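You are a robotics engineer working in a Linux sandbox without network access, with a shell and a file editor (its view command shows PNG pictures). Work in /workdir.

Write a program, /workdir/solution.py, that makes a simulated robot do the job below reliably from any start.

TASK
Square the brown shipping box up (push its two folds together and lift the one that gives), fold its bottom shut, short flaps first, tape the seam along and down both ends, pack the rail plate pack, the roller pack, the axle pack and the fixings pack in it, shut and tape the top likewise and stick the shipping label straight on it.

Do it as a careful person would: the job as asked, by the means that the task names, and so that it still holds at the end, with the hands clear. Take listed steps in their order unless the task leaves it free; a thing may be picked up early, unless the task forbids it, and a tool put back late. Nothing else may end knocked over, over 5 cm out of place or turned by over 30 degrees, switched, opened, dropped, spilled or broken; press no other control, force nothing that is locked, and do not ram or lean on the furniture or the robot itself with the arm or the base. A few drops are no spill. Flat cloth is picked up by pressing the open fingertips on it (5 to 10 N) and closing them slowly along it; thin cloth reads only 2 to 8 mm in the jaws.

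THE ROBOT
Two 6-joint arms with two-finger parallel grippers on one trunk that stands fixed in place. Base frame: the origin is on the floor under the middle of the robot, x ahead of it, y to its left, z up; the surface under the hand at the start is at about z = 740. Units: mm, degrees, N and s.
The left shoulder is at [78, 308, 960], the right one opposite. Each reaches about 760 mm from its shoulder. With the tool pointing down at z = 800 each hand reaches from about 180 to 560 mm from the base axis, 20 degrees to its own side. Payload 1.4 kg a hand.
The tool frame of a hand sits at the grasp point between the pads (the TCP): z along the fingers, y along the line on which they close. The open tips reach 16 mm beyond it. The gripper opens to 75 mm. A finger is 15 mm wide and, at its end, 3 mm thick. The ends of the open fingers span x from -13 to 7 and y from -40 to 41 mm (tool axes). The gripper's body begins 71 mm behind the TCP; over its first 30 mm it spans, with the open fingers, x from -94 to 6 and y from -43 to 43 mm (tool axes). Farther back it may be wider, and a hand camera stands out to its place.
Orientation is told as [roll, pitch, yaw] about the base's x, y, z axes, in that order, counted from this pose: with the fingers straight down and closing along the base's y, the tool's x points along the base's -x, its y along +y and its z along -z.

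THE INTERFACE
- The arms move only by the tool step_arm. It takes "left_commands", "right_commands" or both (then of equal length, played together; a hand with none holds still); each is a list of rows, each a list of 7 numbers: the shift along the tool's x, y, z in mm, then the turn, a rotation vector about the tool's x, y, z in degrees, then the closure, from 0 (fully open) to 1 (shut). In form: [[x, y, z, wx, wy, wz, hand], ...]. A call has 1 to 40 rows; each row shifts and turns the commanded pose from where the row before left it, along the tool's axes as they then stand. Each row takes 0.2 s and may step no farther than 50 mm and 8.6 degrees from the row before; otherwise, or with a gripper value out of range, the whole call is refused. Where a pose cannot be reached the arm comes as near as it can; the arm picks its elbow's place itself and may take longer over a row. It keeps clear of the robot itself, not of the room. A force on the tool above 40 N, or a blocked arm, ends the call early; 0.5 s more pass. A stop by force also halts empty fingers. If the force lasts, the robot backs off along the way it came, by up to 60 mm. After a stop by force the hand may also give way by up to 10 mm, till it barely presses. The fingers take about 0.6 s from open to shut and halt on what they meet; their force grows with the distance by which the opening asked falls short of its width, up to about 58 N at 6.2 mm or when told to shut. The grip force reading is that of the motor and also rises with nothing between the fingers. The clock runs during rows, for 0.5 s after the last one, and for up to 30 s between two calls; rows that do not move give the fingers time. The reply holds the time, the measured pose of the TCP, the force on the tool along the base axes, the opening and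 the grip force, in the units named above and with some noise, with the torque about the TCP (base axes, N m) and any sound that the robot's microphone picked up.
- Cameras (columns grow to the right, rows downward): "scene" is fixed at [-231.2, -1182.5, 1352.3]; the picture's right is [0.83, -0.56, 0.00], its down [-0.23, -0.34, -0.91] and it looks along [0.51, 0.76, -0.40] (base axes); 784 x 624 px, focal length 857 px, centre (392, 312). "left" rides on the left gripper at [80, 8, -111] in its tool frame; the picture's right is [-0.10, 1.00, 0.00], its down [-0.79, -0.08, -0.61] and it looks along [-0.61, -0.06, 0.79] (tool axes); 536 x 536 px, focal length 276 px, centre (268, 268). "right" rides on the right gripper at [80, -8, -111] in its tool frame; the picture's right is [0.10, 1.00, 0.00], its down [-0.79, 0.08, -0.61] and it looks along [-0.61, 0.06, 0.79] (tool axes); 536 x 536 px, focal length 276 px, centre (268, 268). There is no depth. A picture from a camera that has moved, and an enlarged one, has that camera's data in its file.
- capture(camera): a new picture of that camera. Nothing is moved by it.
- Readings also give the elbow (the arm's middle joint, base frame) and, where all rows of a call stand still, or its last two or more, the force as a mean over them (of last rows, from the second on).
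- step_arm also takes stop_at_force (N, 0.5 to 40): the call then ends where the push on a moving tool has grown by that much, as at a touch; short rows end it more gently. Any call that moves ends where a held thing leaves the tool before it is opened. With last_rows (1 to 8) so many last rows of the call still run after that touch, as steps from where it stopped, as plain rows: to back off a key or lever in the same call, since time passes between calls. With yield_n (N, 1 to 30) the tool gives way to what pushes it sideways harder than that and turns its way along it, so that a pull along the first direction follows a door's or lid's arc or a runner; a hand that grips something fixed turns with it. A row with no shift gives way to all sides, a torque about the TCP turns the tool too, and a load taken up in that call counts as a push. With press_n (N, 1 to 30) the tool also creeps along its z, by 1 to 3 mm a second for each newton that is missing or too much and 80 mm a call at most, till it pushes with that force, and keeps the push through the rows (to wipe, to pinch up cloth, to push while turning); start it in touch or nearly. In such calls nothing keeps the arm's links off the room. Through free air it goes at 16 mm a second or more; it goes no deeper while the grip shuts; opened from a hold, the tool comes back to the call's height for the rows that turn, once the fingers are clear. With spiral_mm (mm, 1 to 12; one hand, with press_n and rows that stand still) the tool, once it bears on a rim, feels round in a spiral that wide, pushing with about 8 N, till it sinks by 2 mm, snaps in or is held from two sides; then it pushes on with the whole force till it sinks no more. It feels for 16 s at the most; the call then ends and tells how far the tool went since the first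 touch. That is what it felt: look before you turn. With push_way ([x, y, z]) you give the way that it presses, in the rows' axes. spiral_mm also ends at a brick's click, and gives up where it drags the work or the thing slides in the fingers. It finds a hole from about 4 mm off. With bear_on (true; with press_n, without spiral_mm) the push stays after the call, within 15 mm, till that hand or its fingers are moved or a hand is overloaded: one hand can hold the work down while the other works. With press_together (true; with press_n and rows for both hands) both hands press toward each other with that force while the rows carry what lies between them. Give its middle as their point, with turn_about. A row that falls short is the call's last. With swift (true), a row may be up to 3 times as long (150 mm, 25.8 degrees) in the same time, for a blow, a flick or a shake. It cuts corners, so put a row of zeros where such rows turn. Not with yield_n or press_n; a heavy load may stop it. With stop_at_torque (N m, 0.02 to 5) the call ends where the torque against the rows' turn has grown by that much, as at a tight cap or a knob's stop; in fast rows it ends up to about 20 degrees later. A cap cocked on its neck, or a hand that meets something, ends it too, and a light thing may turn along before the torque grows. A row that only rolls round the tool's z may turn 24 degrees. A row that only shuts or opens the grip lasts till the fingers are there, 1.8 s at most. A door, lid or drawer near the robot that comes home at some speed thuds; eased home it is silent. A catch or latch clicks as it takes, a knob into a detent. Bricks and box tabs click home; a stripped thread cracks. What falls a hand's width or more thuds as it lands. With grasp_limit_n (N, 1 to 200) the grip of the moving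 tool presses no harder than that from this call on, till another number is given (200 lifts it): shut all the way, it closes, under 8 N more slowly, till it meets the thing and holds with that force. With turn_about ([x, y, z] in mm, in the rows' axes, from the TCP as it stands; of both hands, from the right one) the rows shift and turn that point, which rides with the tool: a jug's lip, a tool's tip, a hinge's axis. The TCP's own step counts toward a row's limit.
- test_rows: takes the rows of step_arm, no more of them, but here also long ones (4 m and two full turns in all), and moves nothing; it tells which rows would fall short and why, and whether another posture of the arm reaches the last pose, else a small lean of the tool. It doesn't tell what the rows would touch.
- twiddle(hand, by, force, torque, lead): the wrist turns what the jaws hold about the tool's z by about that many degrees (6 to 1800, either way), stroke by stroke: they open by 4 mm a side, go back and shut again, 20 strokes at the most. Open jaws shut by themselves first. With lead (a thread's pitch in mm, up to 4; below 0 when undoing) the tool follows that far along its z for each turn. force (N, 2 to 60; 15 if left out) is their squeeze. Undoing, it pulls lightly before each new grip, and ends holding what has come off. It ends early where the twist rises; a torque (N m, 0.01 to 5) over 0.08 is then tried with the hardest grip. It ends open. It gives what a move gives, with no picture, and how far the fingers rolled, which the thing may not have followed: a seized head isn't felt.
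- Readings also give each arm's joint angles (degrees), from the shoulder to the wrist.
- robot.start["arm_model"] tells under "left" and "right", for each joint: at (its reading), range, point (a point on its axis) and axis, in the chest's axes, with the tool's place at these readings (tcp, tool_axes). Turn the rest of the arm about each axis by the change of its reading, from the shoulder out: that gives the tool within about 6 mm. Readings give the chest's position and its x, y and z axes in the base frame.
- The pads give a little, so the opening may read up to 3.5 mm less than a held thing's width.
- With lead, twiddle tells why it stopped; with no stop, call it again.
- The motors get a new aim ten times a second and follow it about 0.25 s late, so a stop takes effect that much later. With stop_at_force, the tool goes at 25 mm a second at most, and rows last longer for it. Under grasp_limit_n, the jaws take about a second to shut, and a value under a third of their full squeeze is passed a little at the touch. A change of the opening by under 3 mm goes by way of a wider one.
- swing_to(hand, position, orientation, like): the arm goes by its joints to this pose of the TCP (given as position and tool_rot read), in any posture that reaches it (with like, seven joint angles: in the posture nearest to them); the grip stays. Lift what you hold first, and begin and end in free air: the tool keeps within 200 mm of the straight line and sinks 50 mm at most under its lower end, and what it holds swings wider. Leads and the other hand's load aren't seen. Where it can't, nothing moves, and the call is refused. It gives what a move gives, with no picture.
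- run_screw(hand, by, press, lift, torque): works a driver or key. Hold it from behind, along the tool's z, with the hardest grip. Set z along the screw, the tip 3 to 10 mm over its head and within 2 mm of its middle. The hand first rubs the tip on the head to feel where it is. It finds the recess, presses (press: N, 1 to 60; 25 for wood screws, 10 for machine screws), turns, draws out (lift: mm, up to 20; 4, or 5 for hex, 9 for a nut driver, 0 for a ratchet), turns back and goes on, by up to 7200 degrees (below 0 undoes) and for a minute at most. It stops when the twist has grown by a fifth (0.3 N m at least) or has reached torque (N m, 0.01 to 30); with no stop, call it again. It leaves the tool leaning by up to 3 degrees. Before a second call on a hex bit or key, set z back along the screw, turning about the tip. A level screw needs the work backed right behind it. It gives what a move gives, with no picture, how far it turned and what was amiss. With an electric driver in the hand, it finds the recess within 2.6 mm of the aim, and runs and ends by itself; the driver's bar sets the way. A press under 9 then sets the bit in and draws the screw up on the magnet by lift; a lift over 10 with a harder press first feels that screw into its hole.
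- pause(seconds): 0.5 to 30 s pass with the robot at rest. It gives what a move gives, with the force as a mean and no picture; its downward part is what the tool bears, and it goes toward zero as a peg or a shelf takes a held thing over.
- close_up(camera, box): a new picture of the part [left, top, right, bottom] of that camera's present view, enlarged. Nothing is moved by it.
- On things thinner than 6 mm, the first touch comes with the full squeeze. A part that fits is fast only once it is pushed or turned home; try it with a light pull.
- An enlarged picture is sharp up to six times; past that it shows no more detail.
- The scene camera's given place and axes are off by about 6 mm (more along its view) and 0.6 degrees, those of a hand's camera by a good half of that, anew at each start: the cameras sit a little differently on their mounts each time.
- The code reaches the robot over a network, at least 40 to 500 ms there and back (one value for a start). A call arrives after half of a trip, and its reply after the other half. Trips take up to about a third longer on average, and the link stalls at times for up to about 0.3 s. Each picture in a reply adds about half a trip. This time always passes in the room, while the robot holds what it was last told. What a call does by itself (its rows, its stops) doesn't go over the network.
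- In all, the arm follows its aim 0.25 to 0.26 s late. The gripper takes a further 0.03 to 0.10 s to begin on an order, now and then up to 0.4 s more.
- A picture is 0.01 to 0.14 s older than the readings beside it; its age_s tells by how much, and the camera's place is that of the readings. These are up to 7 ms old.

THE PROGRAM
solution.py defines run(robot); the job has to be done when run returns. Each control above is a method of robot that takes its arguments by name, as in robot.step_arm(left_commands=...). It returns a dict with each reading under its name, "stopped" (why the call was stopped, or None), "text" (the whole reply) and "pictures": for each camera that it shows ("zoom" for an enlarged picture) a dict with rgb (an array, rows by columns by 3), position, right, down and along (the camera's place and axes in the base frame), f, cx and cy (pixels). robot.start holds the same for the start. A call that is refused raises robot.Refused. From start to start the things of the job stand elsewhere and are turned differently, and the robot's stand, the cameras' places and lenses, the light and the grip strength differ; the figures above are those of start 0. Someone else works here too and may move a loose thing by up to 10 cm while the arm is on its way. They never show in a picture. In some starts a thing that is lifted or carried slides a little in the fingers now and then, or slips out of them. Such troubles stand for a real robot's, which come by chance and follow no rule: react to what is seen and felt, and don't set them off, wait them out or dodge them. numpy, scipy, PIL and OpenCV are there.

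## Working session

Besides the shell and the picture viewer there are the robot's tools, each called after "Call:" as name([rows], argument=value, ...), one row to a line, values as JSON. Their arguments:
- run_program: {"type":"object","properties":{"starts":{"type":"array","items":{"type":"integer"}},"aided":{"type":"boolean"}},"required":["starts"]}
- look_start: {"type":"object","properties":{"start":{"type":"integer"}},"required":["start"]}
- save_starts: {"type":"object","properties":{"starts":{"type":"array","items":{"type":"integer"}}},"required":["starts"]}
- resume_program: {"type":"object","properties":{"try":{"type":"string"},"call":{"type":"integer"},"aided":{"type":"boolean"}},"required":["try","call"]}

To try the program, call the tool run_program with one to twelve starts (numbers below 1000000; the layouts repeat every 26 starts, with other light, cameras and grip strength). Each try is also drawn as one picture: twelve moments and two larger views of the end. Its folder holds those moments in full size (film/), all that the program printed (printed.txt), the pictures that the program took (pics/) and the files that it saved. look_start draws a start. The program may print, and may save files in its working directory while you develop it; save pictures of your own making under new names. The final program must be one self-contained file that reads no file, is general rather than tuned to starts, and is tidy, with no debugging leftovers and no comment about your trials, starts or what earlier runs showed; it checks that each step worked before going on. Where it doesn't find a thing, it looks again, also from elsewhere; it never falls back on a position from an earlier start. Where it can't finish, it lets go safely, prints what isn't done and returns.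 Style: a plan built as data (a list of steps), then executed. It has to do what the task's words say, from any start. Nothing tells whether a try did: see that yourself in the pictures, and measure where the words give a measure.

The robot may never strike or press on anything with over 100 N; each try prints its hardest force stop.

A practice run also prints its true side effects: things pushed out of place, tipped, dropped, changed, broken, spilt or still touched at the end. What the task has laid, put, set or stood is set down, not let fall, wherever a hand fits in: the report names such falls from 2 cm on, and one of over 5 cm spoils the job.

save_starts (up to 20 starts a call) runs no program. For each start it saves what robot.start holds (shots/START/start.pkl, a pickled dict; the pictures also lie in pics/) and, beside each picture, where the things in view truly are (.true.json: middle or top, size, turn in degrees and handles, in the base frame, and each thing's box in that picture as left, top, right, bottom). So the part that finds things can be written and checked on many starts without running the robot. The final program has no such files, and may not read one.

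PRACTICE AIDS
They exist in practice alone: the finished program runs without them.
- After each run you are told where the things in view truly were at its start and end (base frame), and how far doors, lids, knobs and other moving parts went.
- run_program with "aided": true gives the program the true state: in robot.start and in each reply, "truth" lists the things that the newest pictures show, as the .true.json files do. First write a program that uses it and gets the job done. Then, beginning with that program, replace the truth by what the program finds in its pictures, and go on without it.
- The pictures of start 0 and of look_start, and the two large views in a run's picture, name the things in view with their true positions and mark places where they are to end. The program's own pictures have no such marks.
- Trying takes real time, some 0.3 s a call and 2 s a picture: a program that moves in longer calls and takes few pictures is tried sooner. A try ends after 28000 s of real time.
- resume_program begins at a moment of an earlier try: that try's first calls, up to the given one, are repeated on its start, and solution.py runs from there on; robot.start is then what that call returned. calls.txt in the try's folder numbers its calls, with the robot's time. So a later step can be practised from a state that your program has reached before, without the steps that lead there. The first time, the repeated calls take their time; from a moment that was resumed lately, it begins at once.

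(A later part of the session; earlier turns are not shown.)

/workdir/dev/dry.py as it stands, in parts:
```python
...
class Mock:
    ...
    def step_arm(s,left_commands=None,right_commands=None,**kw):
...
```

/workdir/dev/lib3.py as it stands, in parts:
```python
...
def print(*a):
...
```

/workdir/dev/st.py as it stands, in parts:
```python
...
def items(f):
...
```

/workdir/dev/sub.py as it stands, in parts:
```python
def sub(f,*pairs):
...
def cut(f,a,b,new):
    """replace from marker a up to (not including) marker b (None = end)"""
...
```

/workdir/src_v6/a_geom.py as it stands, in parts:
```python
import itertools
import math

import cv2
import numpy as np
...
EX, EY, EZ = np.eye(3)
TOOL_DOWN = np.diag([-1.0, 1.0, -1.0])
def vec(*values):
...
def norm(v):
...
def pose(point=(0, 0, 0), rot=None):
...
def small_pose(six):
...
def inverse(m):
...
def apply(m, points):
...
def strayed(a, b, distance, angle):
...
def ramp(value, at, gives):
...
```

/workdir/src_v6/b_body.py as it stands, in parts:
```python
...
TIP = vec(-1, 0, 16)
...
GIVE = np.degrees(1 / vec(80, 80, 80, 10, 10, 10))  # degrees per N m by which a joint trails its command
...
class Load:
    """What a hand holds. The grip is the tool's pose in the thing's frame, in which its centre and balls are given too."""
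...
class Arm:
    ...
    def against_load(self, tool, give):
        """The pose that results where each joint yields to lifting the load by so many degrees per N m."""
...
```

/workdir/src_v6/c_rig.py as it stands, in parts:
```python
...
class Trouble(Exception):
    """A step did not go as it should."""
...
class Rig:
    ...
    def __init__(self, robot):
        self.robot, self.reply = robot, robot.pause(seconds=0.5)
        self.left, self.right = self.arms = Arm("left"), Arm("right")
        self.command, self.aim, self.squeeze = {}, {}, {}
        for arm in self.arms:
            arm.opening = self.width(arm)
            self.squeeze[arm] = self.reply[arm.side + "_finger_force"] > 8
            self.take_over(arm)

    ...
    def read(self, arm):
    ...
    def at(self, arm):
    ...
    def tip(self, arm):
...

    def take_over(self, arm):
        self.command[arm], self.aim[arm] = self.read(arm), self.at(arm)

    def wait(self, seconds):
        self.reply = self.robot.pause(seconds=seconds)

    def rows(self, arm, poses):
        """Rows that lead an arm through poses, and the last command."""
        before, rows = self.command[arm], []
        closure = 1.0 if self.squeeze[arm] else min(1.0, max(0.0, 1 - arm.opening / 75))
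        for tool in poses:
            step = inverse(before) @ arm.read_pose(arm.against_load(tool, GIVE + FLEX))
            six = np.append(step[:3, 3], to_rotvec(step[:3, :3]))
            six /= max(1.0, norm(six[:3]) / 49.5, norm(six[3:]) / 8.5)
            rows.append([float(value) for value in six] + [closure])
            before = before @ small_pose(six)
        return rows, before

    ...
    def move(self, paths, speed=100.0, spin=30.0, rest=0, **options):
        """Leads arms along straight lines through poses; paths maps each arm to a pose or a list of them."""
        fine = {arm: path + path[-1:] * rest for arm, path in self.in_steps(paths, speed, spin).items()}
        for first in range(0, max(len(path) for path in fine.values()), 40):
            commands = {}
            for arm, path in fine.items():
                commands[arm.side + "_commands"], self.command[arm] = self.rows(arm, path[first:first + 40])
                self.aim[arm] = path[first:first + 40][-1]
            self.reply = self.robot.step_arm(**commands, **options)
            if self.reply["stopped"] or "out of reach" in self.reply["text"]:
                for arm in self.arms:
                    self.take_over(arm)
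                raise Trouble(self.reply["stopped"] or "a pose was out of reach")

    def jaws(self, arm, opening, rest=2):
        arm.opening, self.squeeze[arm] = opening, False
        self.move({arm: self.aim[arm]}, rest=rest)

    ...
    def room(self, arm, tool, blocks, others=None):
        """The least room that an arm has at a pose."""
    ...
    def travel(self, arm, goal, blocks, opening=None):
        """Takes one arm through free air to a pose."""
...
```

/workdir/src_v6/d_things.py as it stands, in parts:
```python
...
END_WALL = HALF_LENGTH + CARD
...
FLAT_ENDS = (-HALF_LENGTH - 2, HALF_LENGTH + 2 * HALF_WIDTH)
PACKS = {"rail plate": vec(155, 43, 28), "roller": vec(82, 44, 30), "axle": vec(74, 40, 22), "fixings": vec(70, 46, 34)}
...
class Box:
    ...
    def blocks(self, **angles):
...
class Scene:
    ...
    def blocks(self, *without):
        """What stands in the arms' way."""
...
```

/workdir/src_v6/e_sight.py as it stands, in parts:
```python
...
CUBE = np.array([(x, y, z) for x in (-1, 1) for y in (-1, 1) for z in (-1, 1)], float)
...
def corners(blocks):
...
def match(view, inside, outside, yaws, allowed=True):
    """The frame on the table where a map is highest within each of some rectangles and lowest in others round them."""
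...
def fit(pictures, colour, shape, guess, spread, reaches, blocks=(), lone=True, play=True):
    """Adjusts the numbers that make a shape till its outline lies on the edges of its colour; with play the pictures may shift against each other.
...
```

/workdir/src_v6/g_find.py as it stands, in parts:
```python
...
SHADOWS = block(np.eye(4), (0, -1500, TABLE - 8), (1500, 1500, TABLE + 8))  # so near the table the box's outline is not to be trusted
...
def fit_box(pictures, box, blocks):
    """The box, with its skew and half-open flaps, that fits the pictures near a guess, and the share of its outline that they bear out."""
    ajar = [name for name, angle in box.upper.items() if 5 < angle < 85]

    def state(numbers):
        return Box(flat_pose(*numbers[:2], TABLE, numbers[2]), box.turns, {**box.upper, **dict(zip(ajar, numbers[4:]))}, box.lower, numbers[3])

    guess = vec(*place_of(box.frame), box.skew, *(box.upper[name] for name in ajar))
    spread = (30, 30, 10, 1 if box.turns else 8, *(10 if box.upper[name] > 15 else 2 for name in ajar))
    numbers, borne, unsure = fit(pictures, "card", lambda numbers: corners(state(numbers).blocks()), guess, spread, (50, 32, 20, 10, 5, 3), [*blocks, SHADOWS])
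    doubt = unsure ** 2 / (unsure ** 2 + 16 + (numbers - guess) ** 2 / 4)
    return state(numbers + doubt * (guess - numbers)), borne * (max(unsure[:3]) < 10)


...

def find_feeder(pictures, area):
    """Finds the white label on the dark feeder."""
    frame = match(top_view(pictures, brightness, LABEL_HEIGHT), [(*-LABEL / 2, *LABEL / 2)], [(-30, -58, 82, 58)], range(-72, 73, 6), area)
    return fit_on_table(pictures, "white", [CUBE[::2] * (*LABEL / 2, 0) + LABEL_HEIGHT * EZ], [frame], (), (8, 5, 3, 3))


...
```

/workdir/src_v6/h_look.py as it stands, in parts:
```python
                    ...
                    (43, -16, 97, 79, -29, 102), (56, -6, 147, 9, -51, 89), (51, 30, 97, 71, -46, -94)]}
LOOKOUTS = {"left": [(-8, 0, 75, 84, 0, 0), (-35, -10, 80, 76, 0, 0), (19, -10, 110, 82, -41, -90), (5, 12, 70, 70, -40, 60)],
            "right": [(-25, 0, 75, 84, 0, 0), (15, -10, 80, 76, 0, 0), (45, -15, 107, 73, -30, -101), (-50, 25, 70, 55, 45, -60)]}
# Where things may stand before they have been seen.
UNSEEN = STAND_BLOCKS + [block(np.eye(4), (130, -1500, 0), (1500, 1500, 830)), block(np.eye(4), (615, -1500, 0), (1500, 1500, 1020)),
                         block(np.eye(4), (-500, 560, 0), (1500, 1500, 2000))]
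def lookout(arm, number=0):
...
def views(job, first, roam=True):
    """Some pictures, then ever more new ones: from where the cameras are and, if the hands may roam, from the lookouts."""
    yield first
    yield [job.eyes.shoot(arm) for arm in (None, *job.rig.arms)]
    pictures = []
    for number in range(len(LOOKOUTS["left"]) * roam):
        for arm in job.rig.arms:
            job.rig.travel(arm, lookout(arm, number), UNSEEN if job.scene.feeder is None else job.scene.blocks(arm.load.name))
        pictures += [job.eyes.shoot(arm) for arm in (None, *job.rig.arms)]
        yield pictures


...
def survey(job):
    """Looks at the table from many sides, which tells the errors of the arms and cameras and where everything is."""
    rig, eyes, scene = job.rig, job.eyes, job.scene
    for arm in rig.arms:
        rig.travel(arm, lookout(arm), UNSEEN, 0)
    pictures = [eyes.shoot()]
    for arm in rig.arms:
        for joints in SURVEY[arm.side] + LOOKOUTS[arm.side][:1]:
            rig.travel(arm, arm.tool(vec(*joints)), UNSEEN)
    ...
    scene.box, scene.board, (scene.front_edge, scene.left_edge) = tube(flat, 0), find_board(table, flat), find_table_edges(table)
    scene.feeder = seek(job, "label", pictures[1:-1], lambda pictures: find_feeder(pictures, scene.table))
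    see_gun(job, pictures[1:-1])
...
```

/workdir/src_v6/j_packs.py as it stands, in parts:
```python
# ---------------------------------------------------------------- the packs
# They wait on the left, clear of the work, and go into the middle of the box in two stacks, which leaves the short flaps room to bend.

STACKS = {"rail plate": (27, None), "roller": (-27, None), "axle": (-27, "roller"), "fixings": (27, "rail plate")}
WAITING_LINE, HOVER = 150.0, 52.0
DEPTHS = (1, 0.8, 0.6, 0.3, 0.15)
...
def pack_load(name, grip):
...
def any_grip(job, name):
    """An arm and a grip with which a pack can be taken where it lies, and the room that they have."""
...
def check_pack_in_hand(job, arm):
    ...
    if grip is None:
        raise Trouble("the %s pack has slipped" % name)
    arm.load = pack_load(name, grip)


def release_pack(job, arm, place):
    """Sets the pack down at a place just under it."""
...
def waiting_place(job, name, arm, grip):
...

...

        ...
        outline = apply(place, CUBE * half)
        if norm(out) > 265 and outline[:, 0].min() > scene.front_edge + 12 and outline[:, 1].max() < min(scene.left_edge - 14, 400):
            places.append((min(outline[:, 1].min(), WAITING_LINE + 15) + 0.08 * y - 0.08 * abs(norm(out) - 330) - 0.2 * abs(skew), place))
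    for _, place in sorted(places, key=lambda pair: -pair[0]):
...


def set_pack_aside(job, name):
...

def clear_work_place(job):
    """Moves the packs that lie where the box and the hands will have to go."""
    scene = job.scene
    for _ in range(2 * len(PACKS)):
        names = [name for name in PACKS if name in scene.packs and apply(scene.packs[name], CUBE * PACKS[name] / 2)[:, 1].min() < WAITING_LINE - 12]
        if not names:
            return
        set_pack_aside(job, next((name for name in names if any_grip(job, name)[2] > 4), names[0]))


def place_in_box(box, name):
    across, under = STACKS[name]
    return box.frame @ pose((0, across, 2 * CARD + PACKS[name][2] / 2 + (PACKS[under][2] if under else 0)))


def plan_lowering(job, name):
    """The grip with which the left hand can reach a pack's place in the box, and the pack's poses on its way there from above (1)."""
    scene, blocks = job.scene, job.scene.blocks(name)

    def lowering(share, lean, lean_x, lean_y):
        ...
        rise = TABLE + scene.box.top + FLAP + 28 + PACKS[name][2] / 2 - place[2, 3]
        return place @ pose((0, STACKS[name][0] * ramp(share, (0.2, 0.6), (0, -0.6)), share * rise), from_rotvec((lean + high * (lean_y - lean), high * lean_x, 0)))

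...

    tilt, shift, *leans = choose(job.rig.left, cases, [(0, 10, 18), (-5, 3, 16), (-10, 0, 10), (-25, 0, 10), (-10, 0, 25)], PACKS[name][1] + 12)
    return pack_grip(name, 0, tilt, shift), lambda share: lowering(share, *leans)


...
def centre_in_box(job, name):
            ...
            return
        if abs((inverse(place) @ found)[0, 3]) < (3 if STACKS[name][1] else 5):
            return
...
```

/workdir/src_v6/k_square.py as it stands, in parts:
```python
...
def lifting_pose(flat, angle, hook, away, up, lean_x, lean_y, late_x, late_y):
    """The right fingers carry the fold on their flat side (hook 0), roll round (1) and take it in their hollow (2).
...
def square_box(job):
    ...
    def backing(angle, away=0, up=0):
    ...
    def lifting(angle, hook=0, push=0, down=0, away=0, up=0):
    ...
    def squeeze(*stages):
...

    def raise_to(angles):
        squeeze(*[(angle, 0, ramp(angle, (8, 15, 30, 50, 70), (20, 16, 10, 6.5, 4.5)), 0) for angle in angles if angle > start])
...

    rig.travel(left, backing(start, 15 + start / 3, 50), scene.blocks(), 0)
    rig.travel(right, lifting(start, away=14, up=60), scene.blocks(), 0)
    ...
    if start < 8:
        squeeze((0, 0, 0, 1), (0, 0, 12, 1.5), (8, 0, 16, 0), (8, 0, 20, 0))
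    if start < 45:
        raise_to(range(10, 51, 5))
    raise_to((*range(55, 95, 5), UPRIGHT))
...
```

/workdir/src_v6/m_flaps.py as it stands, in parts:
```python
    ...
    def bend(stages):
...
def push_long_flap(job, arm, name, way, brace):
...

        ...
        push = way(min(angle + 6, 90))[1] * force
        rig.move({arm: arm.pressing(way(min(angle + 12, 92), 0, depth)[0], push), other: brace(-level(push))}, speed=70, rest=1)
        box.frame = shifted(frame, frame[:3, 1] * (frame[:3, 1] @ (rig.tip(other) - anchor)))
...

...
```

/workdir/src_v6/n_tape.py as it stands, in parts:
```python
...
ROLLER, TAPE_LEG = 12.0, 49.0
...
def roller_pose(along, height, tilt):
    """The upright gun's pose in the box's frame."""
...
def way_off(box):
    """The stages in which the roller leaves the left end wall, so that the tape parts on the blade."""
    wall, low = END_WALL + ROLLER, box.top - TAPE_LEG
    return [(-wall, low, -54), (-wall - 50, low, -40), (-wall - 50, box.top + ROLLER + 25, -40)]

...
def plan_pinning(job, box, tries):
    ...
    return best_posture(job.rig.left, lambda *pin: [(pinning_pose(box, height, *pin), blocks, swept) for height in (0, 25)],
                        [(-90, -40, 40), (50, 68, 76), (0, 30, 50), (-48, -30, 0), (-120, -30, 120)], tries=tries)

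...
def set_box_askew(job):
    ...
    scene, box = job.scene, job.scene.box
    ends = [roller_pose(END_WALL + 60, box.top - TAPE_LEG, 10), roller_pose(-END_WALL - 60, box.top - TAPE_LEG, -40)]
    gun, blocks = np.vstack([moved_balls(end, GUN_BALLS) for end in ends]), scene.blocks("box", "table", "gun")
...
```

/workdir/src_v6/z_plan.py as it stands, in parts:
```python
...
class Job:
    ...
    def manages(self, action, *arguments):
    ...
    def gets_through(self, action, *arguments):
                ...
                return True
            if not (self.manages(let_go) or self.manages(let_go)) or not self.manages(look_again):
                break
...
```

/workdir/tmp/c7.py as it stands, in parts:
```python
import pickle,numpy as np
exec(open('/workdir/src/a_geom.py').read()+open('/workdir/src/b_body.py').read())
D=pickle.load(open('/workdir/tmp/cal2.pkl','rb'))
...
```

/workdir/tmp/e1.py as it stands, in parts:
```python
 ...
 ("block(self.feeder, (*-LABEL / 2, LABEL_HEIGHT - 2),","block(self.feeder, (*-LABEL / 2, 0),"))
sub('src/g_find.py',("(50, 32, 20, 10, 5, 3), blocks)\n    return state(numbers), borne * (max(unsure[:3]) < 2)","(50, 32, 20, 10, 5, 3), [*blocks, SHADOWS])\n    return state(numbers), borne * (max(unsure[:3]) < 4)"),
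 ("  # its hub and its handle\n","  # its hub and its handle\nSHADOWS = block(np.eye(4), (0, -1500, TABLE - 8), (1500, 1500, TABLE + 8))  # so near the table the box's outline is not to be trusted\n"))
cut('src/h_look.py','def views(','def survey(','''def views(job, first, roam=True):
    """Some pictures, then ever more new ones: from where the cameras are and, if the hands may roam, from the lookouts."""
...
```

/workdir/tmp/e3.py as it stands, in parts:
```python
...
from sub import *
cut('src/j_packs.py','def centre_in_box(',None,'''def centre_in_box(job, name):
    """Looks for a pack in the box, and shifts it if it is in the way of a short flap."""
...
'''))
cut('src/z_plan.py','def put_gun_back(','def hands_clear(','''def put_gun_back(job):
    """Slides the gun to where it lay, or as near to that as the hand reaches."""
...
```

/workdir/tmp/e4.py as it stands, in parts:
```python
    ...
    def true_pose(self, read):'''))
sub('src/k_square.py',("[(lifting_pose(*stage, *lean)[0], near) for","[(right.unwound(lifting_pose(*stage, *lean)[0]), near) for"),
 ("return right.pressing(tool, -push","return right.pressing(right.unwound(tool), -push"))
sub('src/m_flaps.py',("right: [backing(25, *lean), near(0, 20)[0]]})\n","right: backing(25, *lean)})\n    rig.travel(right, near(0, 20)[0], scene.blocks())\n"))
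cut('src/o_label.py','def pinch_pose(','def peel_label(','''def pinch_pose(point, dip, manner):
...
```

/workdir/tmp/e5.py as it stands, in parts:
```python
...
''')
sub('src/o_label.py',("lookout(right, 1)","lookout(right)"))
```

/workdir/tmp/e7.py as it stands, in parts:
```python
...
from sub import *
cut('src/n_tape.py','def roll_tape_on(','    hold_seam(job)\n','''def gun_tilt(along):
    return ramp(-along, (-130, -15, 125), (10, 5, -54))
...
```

```bash
cd /workdir && python3 - <<'E'
import sys; sys.path.insert(0,'dev')
from sub import *
sub('src/a_geom.py',("import math\n","import math\nimport re\n"))
sub('src/c_rig.py',
("        self.command, self.aim, self.squeeze = {}, {}, {}\n","        self.command, self.aim, self.squeeze, self.adrift = {}, {}, {}, set()\n"),
('''    def take_over(self, arm):
        self.command[arm], self.aim[arm] = self.read(arm), self.at(arm)
''','''    def take_over(self, arm):
        self.aim[arm] = self.at(arm)
        self.command[arm] = arm.against_load(self.read(arm), GIVE)

    def anchor(self, arm):
        """Rows count from the last command, which a stop leaves uncertain; a swing makes it known again."""
        angles = Rotation.from_matrix(self.command[arm][:3, :3] @ TOOL_DOWN).as_euler("xyz", degrees=True)
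        self.adrift.discard(arm)
        self.reply = self.robot.swing_to(hand=arm.side, position=self.command[arm][:3, 3].tolist(), orientation=angles.tolist(),
                                         like=self.reply[arm.side + "_joint angles"])
'''),
('''        """Rows that lead an arm through poses, and the last command."""
        before, rows = self.command[arm], []''','''        """Rows that lead an arm through poses, and the commands before and after each."""
        commands, rows = [self.command[arm]], []'''),
("step = inverse(before) @","step = inverse(commands[-1]) @"),
('''            before = before @ small_pose(six)
        return rows, before''','''            commands.append(commands[-1] @ small_pose(six))
        return rows, commands'''))
cut('src/c_rig.py',"            commands = {}\n","    def jaws(",'''            plans = {arm: self.rows(arm, path[first:first + 40]) for arm, path in fine.items()}
            self.reply = self.robot.step_arm(**{arm.side + "_commands": rows for arm, (rows, _) in plans.items()}, **options)
            stop, short = self.reply["stopped"], re.search(r"out of reach.*?row (\\d+)", self.reply["text"])
            for arm, (rows, commands) in plans.items():
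                done = int(short[1]) if short else len(rows)
                self.command[arm], self.aim[arm] = commands[done], fine[arm][first + done - 1]
            for arm in self.arms if stop else ():
                if "(%s hand): the held thing left" % arm.side in stop:
                    arm.load = Load()
                self.take_over(arm)
            if stop or short:
                self.adrift.update(self.arms)
                raise Trouble(stop or "a pose was out of reach")

''')
sub('src/z_plan.py',('''    for arm in job.rig.arms:
        job.rig.travel(arm, lookout(arm), UNSEEN if job.scene.feeder is None else job.scene.blocks())
''','''    for arm in job.rig.arms:
        job.rig.travel(arm, lookout(arm), UNSEEN if job.scene.feeder is None else job.scene.blocks())
        if arm in job.rig.adrift:
            job.rig.anchor(arm)
'''),
("if not (self.manages(let_go) or self.manages(let_go)) or not self.manages(look_again):","if not all(any(self.manages(remedy) for _ in range(3)) for remedy in (let_go, look_again)):"))
sub('src/h_look.py',("(-8, 0, 75, 84, 0, 0)","(-8, -3, 81, 77, 0, 0)"),("(-25, 0, 75, 84, 0, 0)","(-25, -3, 81, 77, 0, 0)"),("(19, -10, 110, 82, -41, -90)","(19, -10, 111, 79, -41, -90)"))
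# box: narrow search first
sub('src/g_find.py',('''    numbers, borne, unsure = fit(pictures, "card", lambda numbers: corners(state(numbers).blocks()), guess, spread, (50, 32, 20, 10, 5, 3), [*blocks, SHADOWS])
''','''    fits = []
    for reaches in ((16, 10, 5, 3), (50, 32, 20, 10, 5, 3)):
        if not fits or fits[0][1] < 0.85 or max(fits[0][2][:3]) > 4:
            fits.append(fit(pictures, "card", lambda numbers: corners(state(numbers).blocks()), guess, spread, reaches, [*blocks, SHADOWS]))
    numbers, borne, unsure = max(fits, key=lambda found: found[1])
'''),
("def find_feeder(pictures, area):","def find_feeder(pictures, last, area):"),
("LABEL_HEIGHT * EZ], [frame], (), (8, 5, 3, 3))","LABEL_HEIGHT * EZ], (last, frame), (), (8, 5, 3, 3))"))
sub('src/h_look.py',("find_feeder(pictures, scene.table)","find_feeder(pictures, None, scene.table)"))
sub('src/o_label.py',("find_feeder(pictures, scene.table)","find_feeder(pictures, last, scene.table)"))
# tape
sub('src/n_tape.py',("(-wall - 50, low, -40), (-wall - 50, box.top + ROLLER + 25, -40)]","(-wall - 50, low, -35), (-wall - 78, low + 58, -20)]"),
("[(-90, -40, 40), (50, 68, 76)","[(-50, -25, 40), (50, 64, 76)"),
("roller_pose(-END_WALL - 60, box.top - TAPE_LEG, -40)]","*(roller_pose(*stage) for stage in way_off(box)[1:])]"))
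# squaring
cut('src/k_square.py',"    def raise_to(angles):","    rig.travel(left, backing(start",'''    def sweep(angles):
        squeeze(*[(angle, 0, ramp(angle, (8, 15, 30, 50, 70), (20, 16, 10, 6.5, 4.5)), 0) for angle in angles if angle > start])

    def raise_to(angles):
        sweep(angles)
        got, wanted = (norm(apply(inverse(flat), tips)[::2] - (FLAT_ENDS[0], 0)) for tips in (rig.tip(right), apply(lifting(angles[-1]), TIP)))
        if got > wanted + 16:
            sweep(range(angles[-1], 5, -5))
        if not -24 < got - wanted <= 16:
            raise Trouble("the fold has not risen as it should")

''')
sub('src/k_square.py',("(8, 0, 16, 0), (8, 0, 20, 0))\n","(8, 0, 16, 0), (8, 0, 20, 0))\n        rig.wait(2)\n"))
sub('src/m_flaps.py',("way(min(angle + 12, 92), 0, depth)","way(min(angle + ramp(force, (7, 10), (12, 5)), 92), 0, depth)"))
# packs
sub('src/j_packs.py',
('''# They wait on the left, clear of the work, and go into the middle of the box in two stacks, which leaves the short flaps room to bend.

STACKS = {"rail plate": (27, None), "roller": (-27, None), "axle": (-27, "roller"), "fixings": (27, "rail plate")}''',
'''# They wait on the left, clear of the work, and go into the middle of the box in two stacks, which leaves the short flaps room to bend.
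# The long pack lies toward one end, so that the flap at the other can be bent past it.

STACKS = {"rail plate": (25, 27, None), "roller": (0, -27, None), "axle": (0, -27, "roller"), "fixings": (0, 27, "rail plate")}'''),
("    across, under = STACKS[name]\n    return box.frame @ pose((0, across,","    along, across, under = STACKS[name]\n    return box.frame @ pose((along, across,"),
("STACKS[name][0] * ramp","STACKS[name][1] * ramp"),("(3 if STACKS[name][1] else 5)","(3 if STACKS[name][2] else 5)"),
("(-5, 3, 16), (-10, 0, 10)","(-10, 2, 16), (-10, 0, 10)"),
("outline[:, 1].max() < min(scene.left_edge - 14, 400)","outline[:, 1].max() < scene.left_edge - 14"),
("+ 0.08 * y -","+ 0.08 * min(y, 390) -"),
('''        raise Trouble("the %s pack has slipped" % name)
    arm.load = pack_load(name, grip)
''','''        raise Trouble("the %s pack has slipped" % name)
    if strayed(grip, arm.load.grip, 14, 8):
        raise Trouble("the %s pack has turned in the fingers" % name)
    arm.load = pack_load(name, grip)
'''))
cut('src/j_packs.py',"def clear_work_place","def place_in_box",'''def clear_work_place(job):
    """Moves the packs that lie where the box and the hands will have to go, and the others too if they take up too much room."""
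    scene, moves = job.scene, dict.fromkeys(PACKS, 0)

    def in_the_way(name):
        return apply(scene.packs[name], CUBE * PACKS[name] / 2)[:, 1].min() < WAITING_LINE - 12

    while any(in_the_way(name) for name in PACKS):
        names = ([name for name in PACKS if in_the_way(name) and moves[name] < 2] or [name for name in PACKS if not moves[name] and any_grip(job, name)[2] > 4]
                 or [name for name in PACKS if in_the_way(name) and moves[name] < 3])
        if not names:
            return
        name = next((name for name in sorted(names, key=moves.get) if any_grip(job, name)[2] > 4), names[0])
        set_pack_aside(job, name)
        moves[name] += 1


''')
E
cat > tmp/t6.py <<'E'
exec(open('/workdir/dev/v.py').read())
import re
for d in sorted(glob.glob('/workdir/runs/06[01]*')):
    run=d.split('/')[-1]; L=open(d+'/moves.txt').read().splitlines(); out=[]
    for i,l in enumerate(L):
        if re.match(r'\d+ square_bo L -12.* R [23][09]',l) and 'squeeze' in L[i+2]:
            for k,ang in ((2,50),(3,97)):
                if 'squeeze' not in L[i+k]: continue
                R=vec(*map(int,L[i+k].split()[6].split(','))); w=apply(lifting_pose(np.eye(4),ang,0,0,0,0,12,0,0)[0],TIP)
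                out.append(round(norm(R[::2]+(122,0))-norm(w[::2]+(122,0))))
    print(run[-2:],out,end='; ')
E
python3 tmp/t6.py; (timeout 500 python3 dev/dry.py 17 20 21 > tmp/d2.txt 2>&1 &)
```

```text
30 [-8, -7]; 36 [-6, -10]; 37 [-6, -9]; 38 [20, -7]; 40 [-10, -8]; 41 [-6, -10]; 52 [-10, -16]; 53 [-9, -10]; 43 [18, 114, -8, -13]; 44 [-5, -6]; 45 [-9, -11]; 46 []; 47 [-251, -11, -16]; 49 []; 50 [-7, -12]; 51 [-9, -7]; 64 [17, -4]; 67 [-9, -10]; 
```

```bash
cd /workdir && cat tmp/d2.txt | tail -40; wc -l src/*.py
```

```text
   121 src/a_geom.py
   191 src/b_body.py
   218 src/c_rig.py
   112 src/d_things.py
   194 src/e_sight.py
   110 src/f_eyes.py
   133 src/g_find.py
   118 src/h_look.py
   252 src/j_packs.py
   116 src/k_square.py
   125 src/l_carry.py
   166 src/m_flaps.py
   276 src/n_tape.py
   115 src/o_label.py
   109 src/z_plan.py
  2356 total
```

```bash
cd /workdir && cat src/k_square.py
```

```text
# ---------------------------------------------------------------- squaring the box up

TIP_CORNERS = np.array([(x, y, 0) for x in (-7, 7) for y in (-3, 3)], float)
WEDGE = vec(-45, 0, -23)  # the hollow of the fingers' sloping edge
UPRIGHT, OVERBENT = 97, 135


def touching(point, normal, axes):
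    """The pose in which the shut fingertips touch a surface at a point."""
    return tip_at(point + normal * np.max(TIP_CORNERS @ axes.T @ -normal), axes)


def rising_fold(angle):
    """Where the right fold is, in the flat box's frame, when the short walls stand at an angle."""
    return vec(HALF_LENGTH + 2 * HALF_WIDTH * cos(angle) + CARD * sin(angle), 0, CARD + (2 * HALF_WIDTH + 2) * sin(angle))


def backing_pose(flat, angle, away, up, lean_y, roll):
    """The left fingertips stand on the table behind the left fold, and lean back as the wall rises."""
    axes = pointing(ramp(angle, (25, 70), (30, 45)), lean_y, roll)
    return flat @ touching(vec(FLAT_ENDS[0] - 5 - away, 0, up), EZ, axes)


def lifting_pose(flat, angle, hook, away, up, lean_x, lean_y, late_x, late_y):
    """The right fingers carry the fold on their flat side (hook 0), roll round (1) and take it in their hollow (2).

    Also tells with which of their points they touch it."""
    rolled, depth = min(hook, 1), ramp(angle, (20, 60), (CARD, 24))
    axes = pointing(lean_x + rolled * (late_x - lean_x), lean_y + rolled * (late_y - lean_y), 90 * rolled)
    beside = vec(-1 - 28 * sin(90 * rolled), (2 + 0.3 * depth) * cos(90 * rolled), TIP[2] - depth)
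    contact = beside + (hook - rolled) * (WEDGE - beside)
    return flat @ tip_at(rising_fold(angle) + (away, 0, up + (1 - rolled) * 7 * abs(sin(lean_y))), axes, contact), contact


def plan_squaring(job, start):
    """How the hands are to lean, how far from the middle of the folds they take hold,
    and where the box must be shoved so that it clears the other things when it leans over."""
    left, right = job.rig.arms
    blocks, flat, things = job.scene.blocks("box"), job.scene.box.base, job.scene.blocks("box", "table")
    for shove in range(0, 121, 15):
        shoved = flat @ pose(shove * EX)
        if all(clearances(speckle(panel), things).min() > 10 for angle in (UPRIGHT, 115, OVERBENT) for panel in tube(shoved, angle).blocks()[:3]):
            break
    for aside in (0, -16, -32):
        backs, lifts = ([((frame @ pose(aside * EY), angle, *stage, 0), blocks + tube(frame, angle).blocks()) for frame, angle, *stage in stages] for stages in (
            [(flat, UPRIGHT, 0), (flat, start, 15), (shoved, UPRIGHT, 0)],
            [(flat, start, 0, 14), (flat, 55, 0, 0), (flat, UPRIGHT, 0, 0), (flat, UPRIGHT, 2, 0), (shoved, OVERBENT, 2, 0), (shoved, 85, 2, 15)]))
        backing, left_room = best_posture(left, lambda *lean: [(backing_pose(*stage, *lean), near) for stage, near in backs], [(-10, 10, 35), (-8, 0, 8)])
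        lifting, right_room = best_posture(right, lambda *lean: [(right.unwound(lifting_pose(*stage, *lean)[0]), near) for stage, near in lifts],
                                           [(-4, 0, 4), (-10, 12, 35), (-22, 0, 15), (-15, 0, 15)])
        yield min(left_room, right_room), backing, lifting, pose(aside * EY), shove
        if min(left_room, right_room) > 6:
            return


def square_box(job):
    """Pushes the two folds together, lifts the right one, and holds the walls past square until their creases have set."""
    rig, scene = job.rig, job.scene
    left, right = rig.arms
    clear_work_place(job)
    flat, start = scene.box.base, min(88 - scene.box.skew, 85)
    room, back_lean, lift_lean, aside, shove = max(plan_squaring(job, start), key=lambda plan: plan[0])
    if room < -8:
        raise Trouble("there is no room to square the box up")

    def backing(angle, away=0, up=0):
        return backing_pose(flat @ aside, angle, away, up, *back_lean)

    def lifting(angle, hook=0, push=0, down=0, away=0, up=0):
        tool, contact = lifting_pose(flat @ aside, angle, hook, away - ramp(push, (10, 20), (0, 20)), up, *lift_lean)
        return right.pressing(right.unwound(tool), -push * flat[:3, 0] - down * EZ, contact)

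    def squeeze(*stages):
        rig.move({left: [left.pressing(backing(angle), 0.8 * push * flat[:3, 0] - ramp(push, (3, 12), (3, 8)) * EZ)
                         for angle, _, push, _ in stages], right: [lifting(*stage) for stage in stages]}, speed=80, spin=40, rest=1)

    def sweep(angles):
        squeeze(*[(angle, 0, ramp(angle, (8, 15, 30, 50, 70), (20, 16, 10, 6.5, 4.5)), 0) for angle in angles if angle > start])

    def raise_to(angles):
        sweep(angles)
        got, wanted = (norm(apply(inverse(flat), tips)[::2] - (FLAT_ENDS[0], 0)) for tips in (rig.tip(right), apply(lifting(angles[-1]), TIP)))
        if got > wanted + 16:
            sweep(range(angles[-1], 5, -5))
        if not -24 < got - wanted <= 16:
            raise Trouble("the fold has not risen as it should")

    rig.travel(left, backing(start, 15 + start / 3, 50), scene.blocks(), 0)
    rig.travel(right, lifting(start, away=14, up=60), scene.blocks(), 0)
    flat = expect_box(job).base
    scene.doubts = [tube(flat, angle) for angle in (0, 20, 45, 70, 90)]
    rig.move({left: [backing(start, 12, 4), backing(start, 0, 2)], right: [lifting(start, away=14), lifting(start, away=6, up=-1)]}, speed=60)
    if start < 8:
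        squeeze((0, 0, 0, 1), (0, 0, 12, 1.5), (8, 0, 16, 0), (8, 0, 20, 0))
        rig.wait(2)
    if start < 45:
        raise_to(range(10, 51, 5))
    raise_to((*range(55, 95, 5), UPRIGHT))
    squeeze(*[(UPRIGHT, hook, 4, 0) for hook in (0.25, 0.5, 0.75, 1)])
    right.opening = 55
    squeeze((UPRIGHT, 1, 4, 0), (UPRIGHT, 2, 4, 2))
    if shove:
        rig.move({left: left.pressing(backing(UPRIGHT, 2, 10), 4 * flat[:3, 0])})
        flat = flat @ pose(shove * EX)
        rig.move({left: left.pressing(backing(UPRIGHT, 2, 10), 5 * flat[:3, 0]), right: lifting(UPRIGHT, 2, 4, 2)}, speed=60)
    scene.box = tube(flat, 88)
    rig.move({right: [lifting(UPRIGHT + 5, 2, 4.5, 3), lifting(UPRIGHT + 5, 2, 4, 6)]}, rest=1)
    rig.move({left: [backing(UPRIGHT, 2, 5), backing(UPRIGHT, 34, 55)], right: [rig.aim[right], lifting(110, 2, 3.5, 6.5)]})
    rig.travel(left, lookout(left), scene.blocks("box") + tube(flat, 112).blocks())
    rig.move({right: [lifting(angle, 2, ramp(angle, (110, OVERBENT), (3.5, 1.5)), 6.5) for angle in range(110, OVERBENT + 1, 5)]}, speed=60, rest=1)
    rig.wait(20)
    rig.move({right: [lifting(angle, 2) for angle in range(OVERBENT, 84, -5)] + [lifting(80, 2, away=15), lifting(80, 2, away=30, up=50)]}, speed=80, rest=1)
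    if abs(see_box(job).skew) > 8:
        raise Trouble("the box does not stay square")
```

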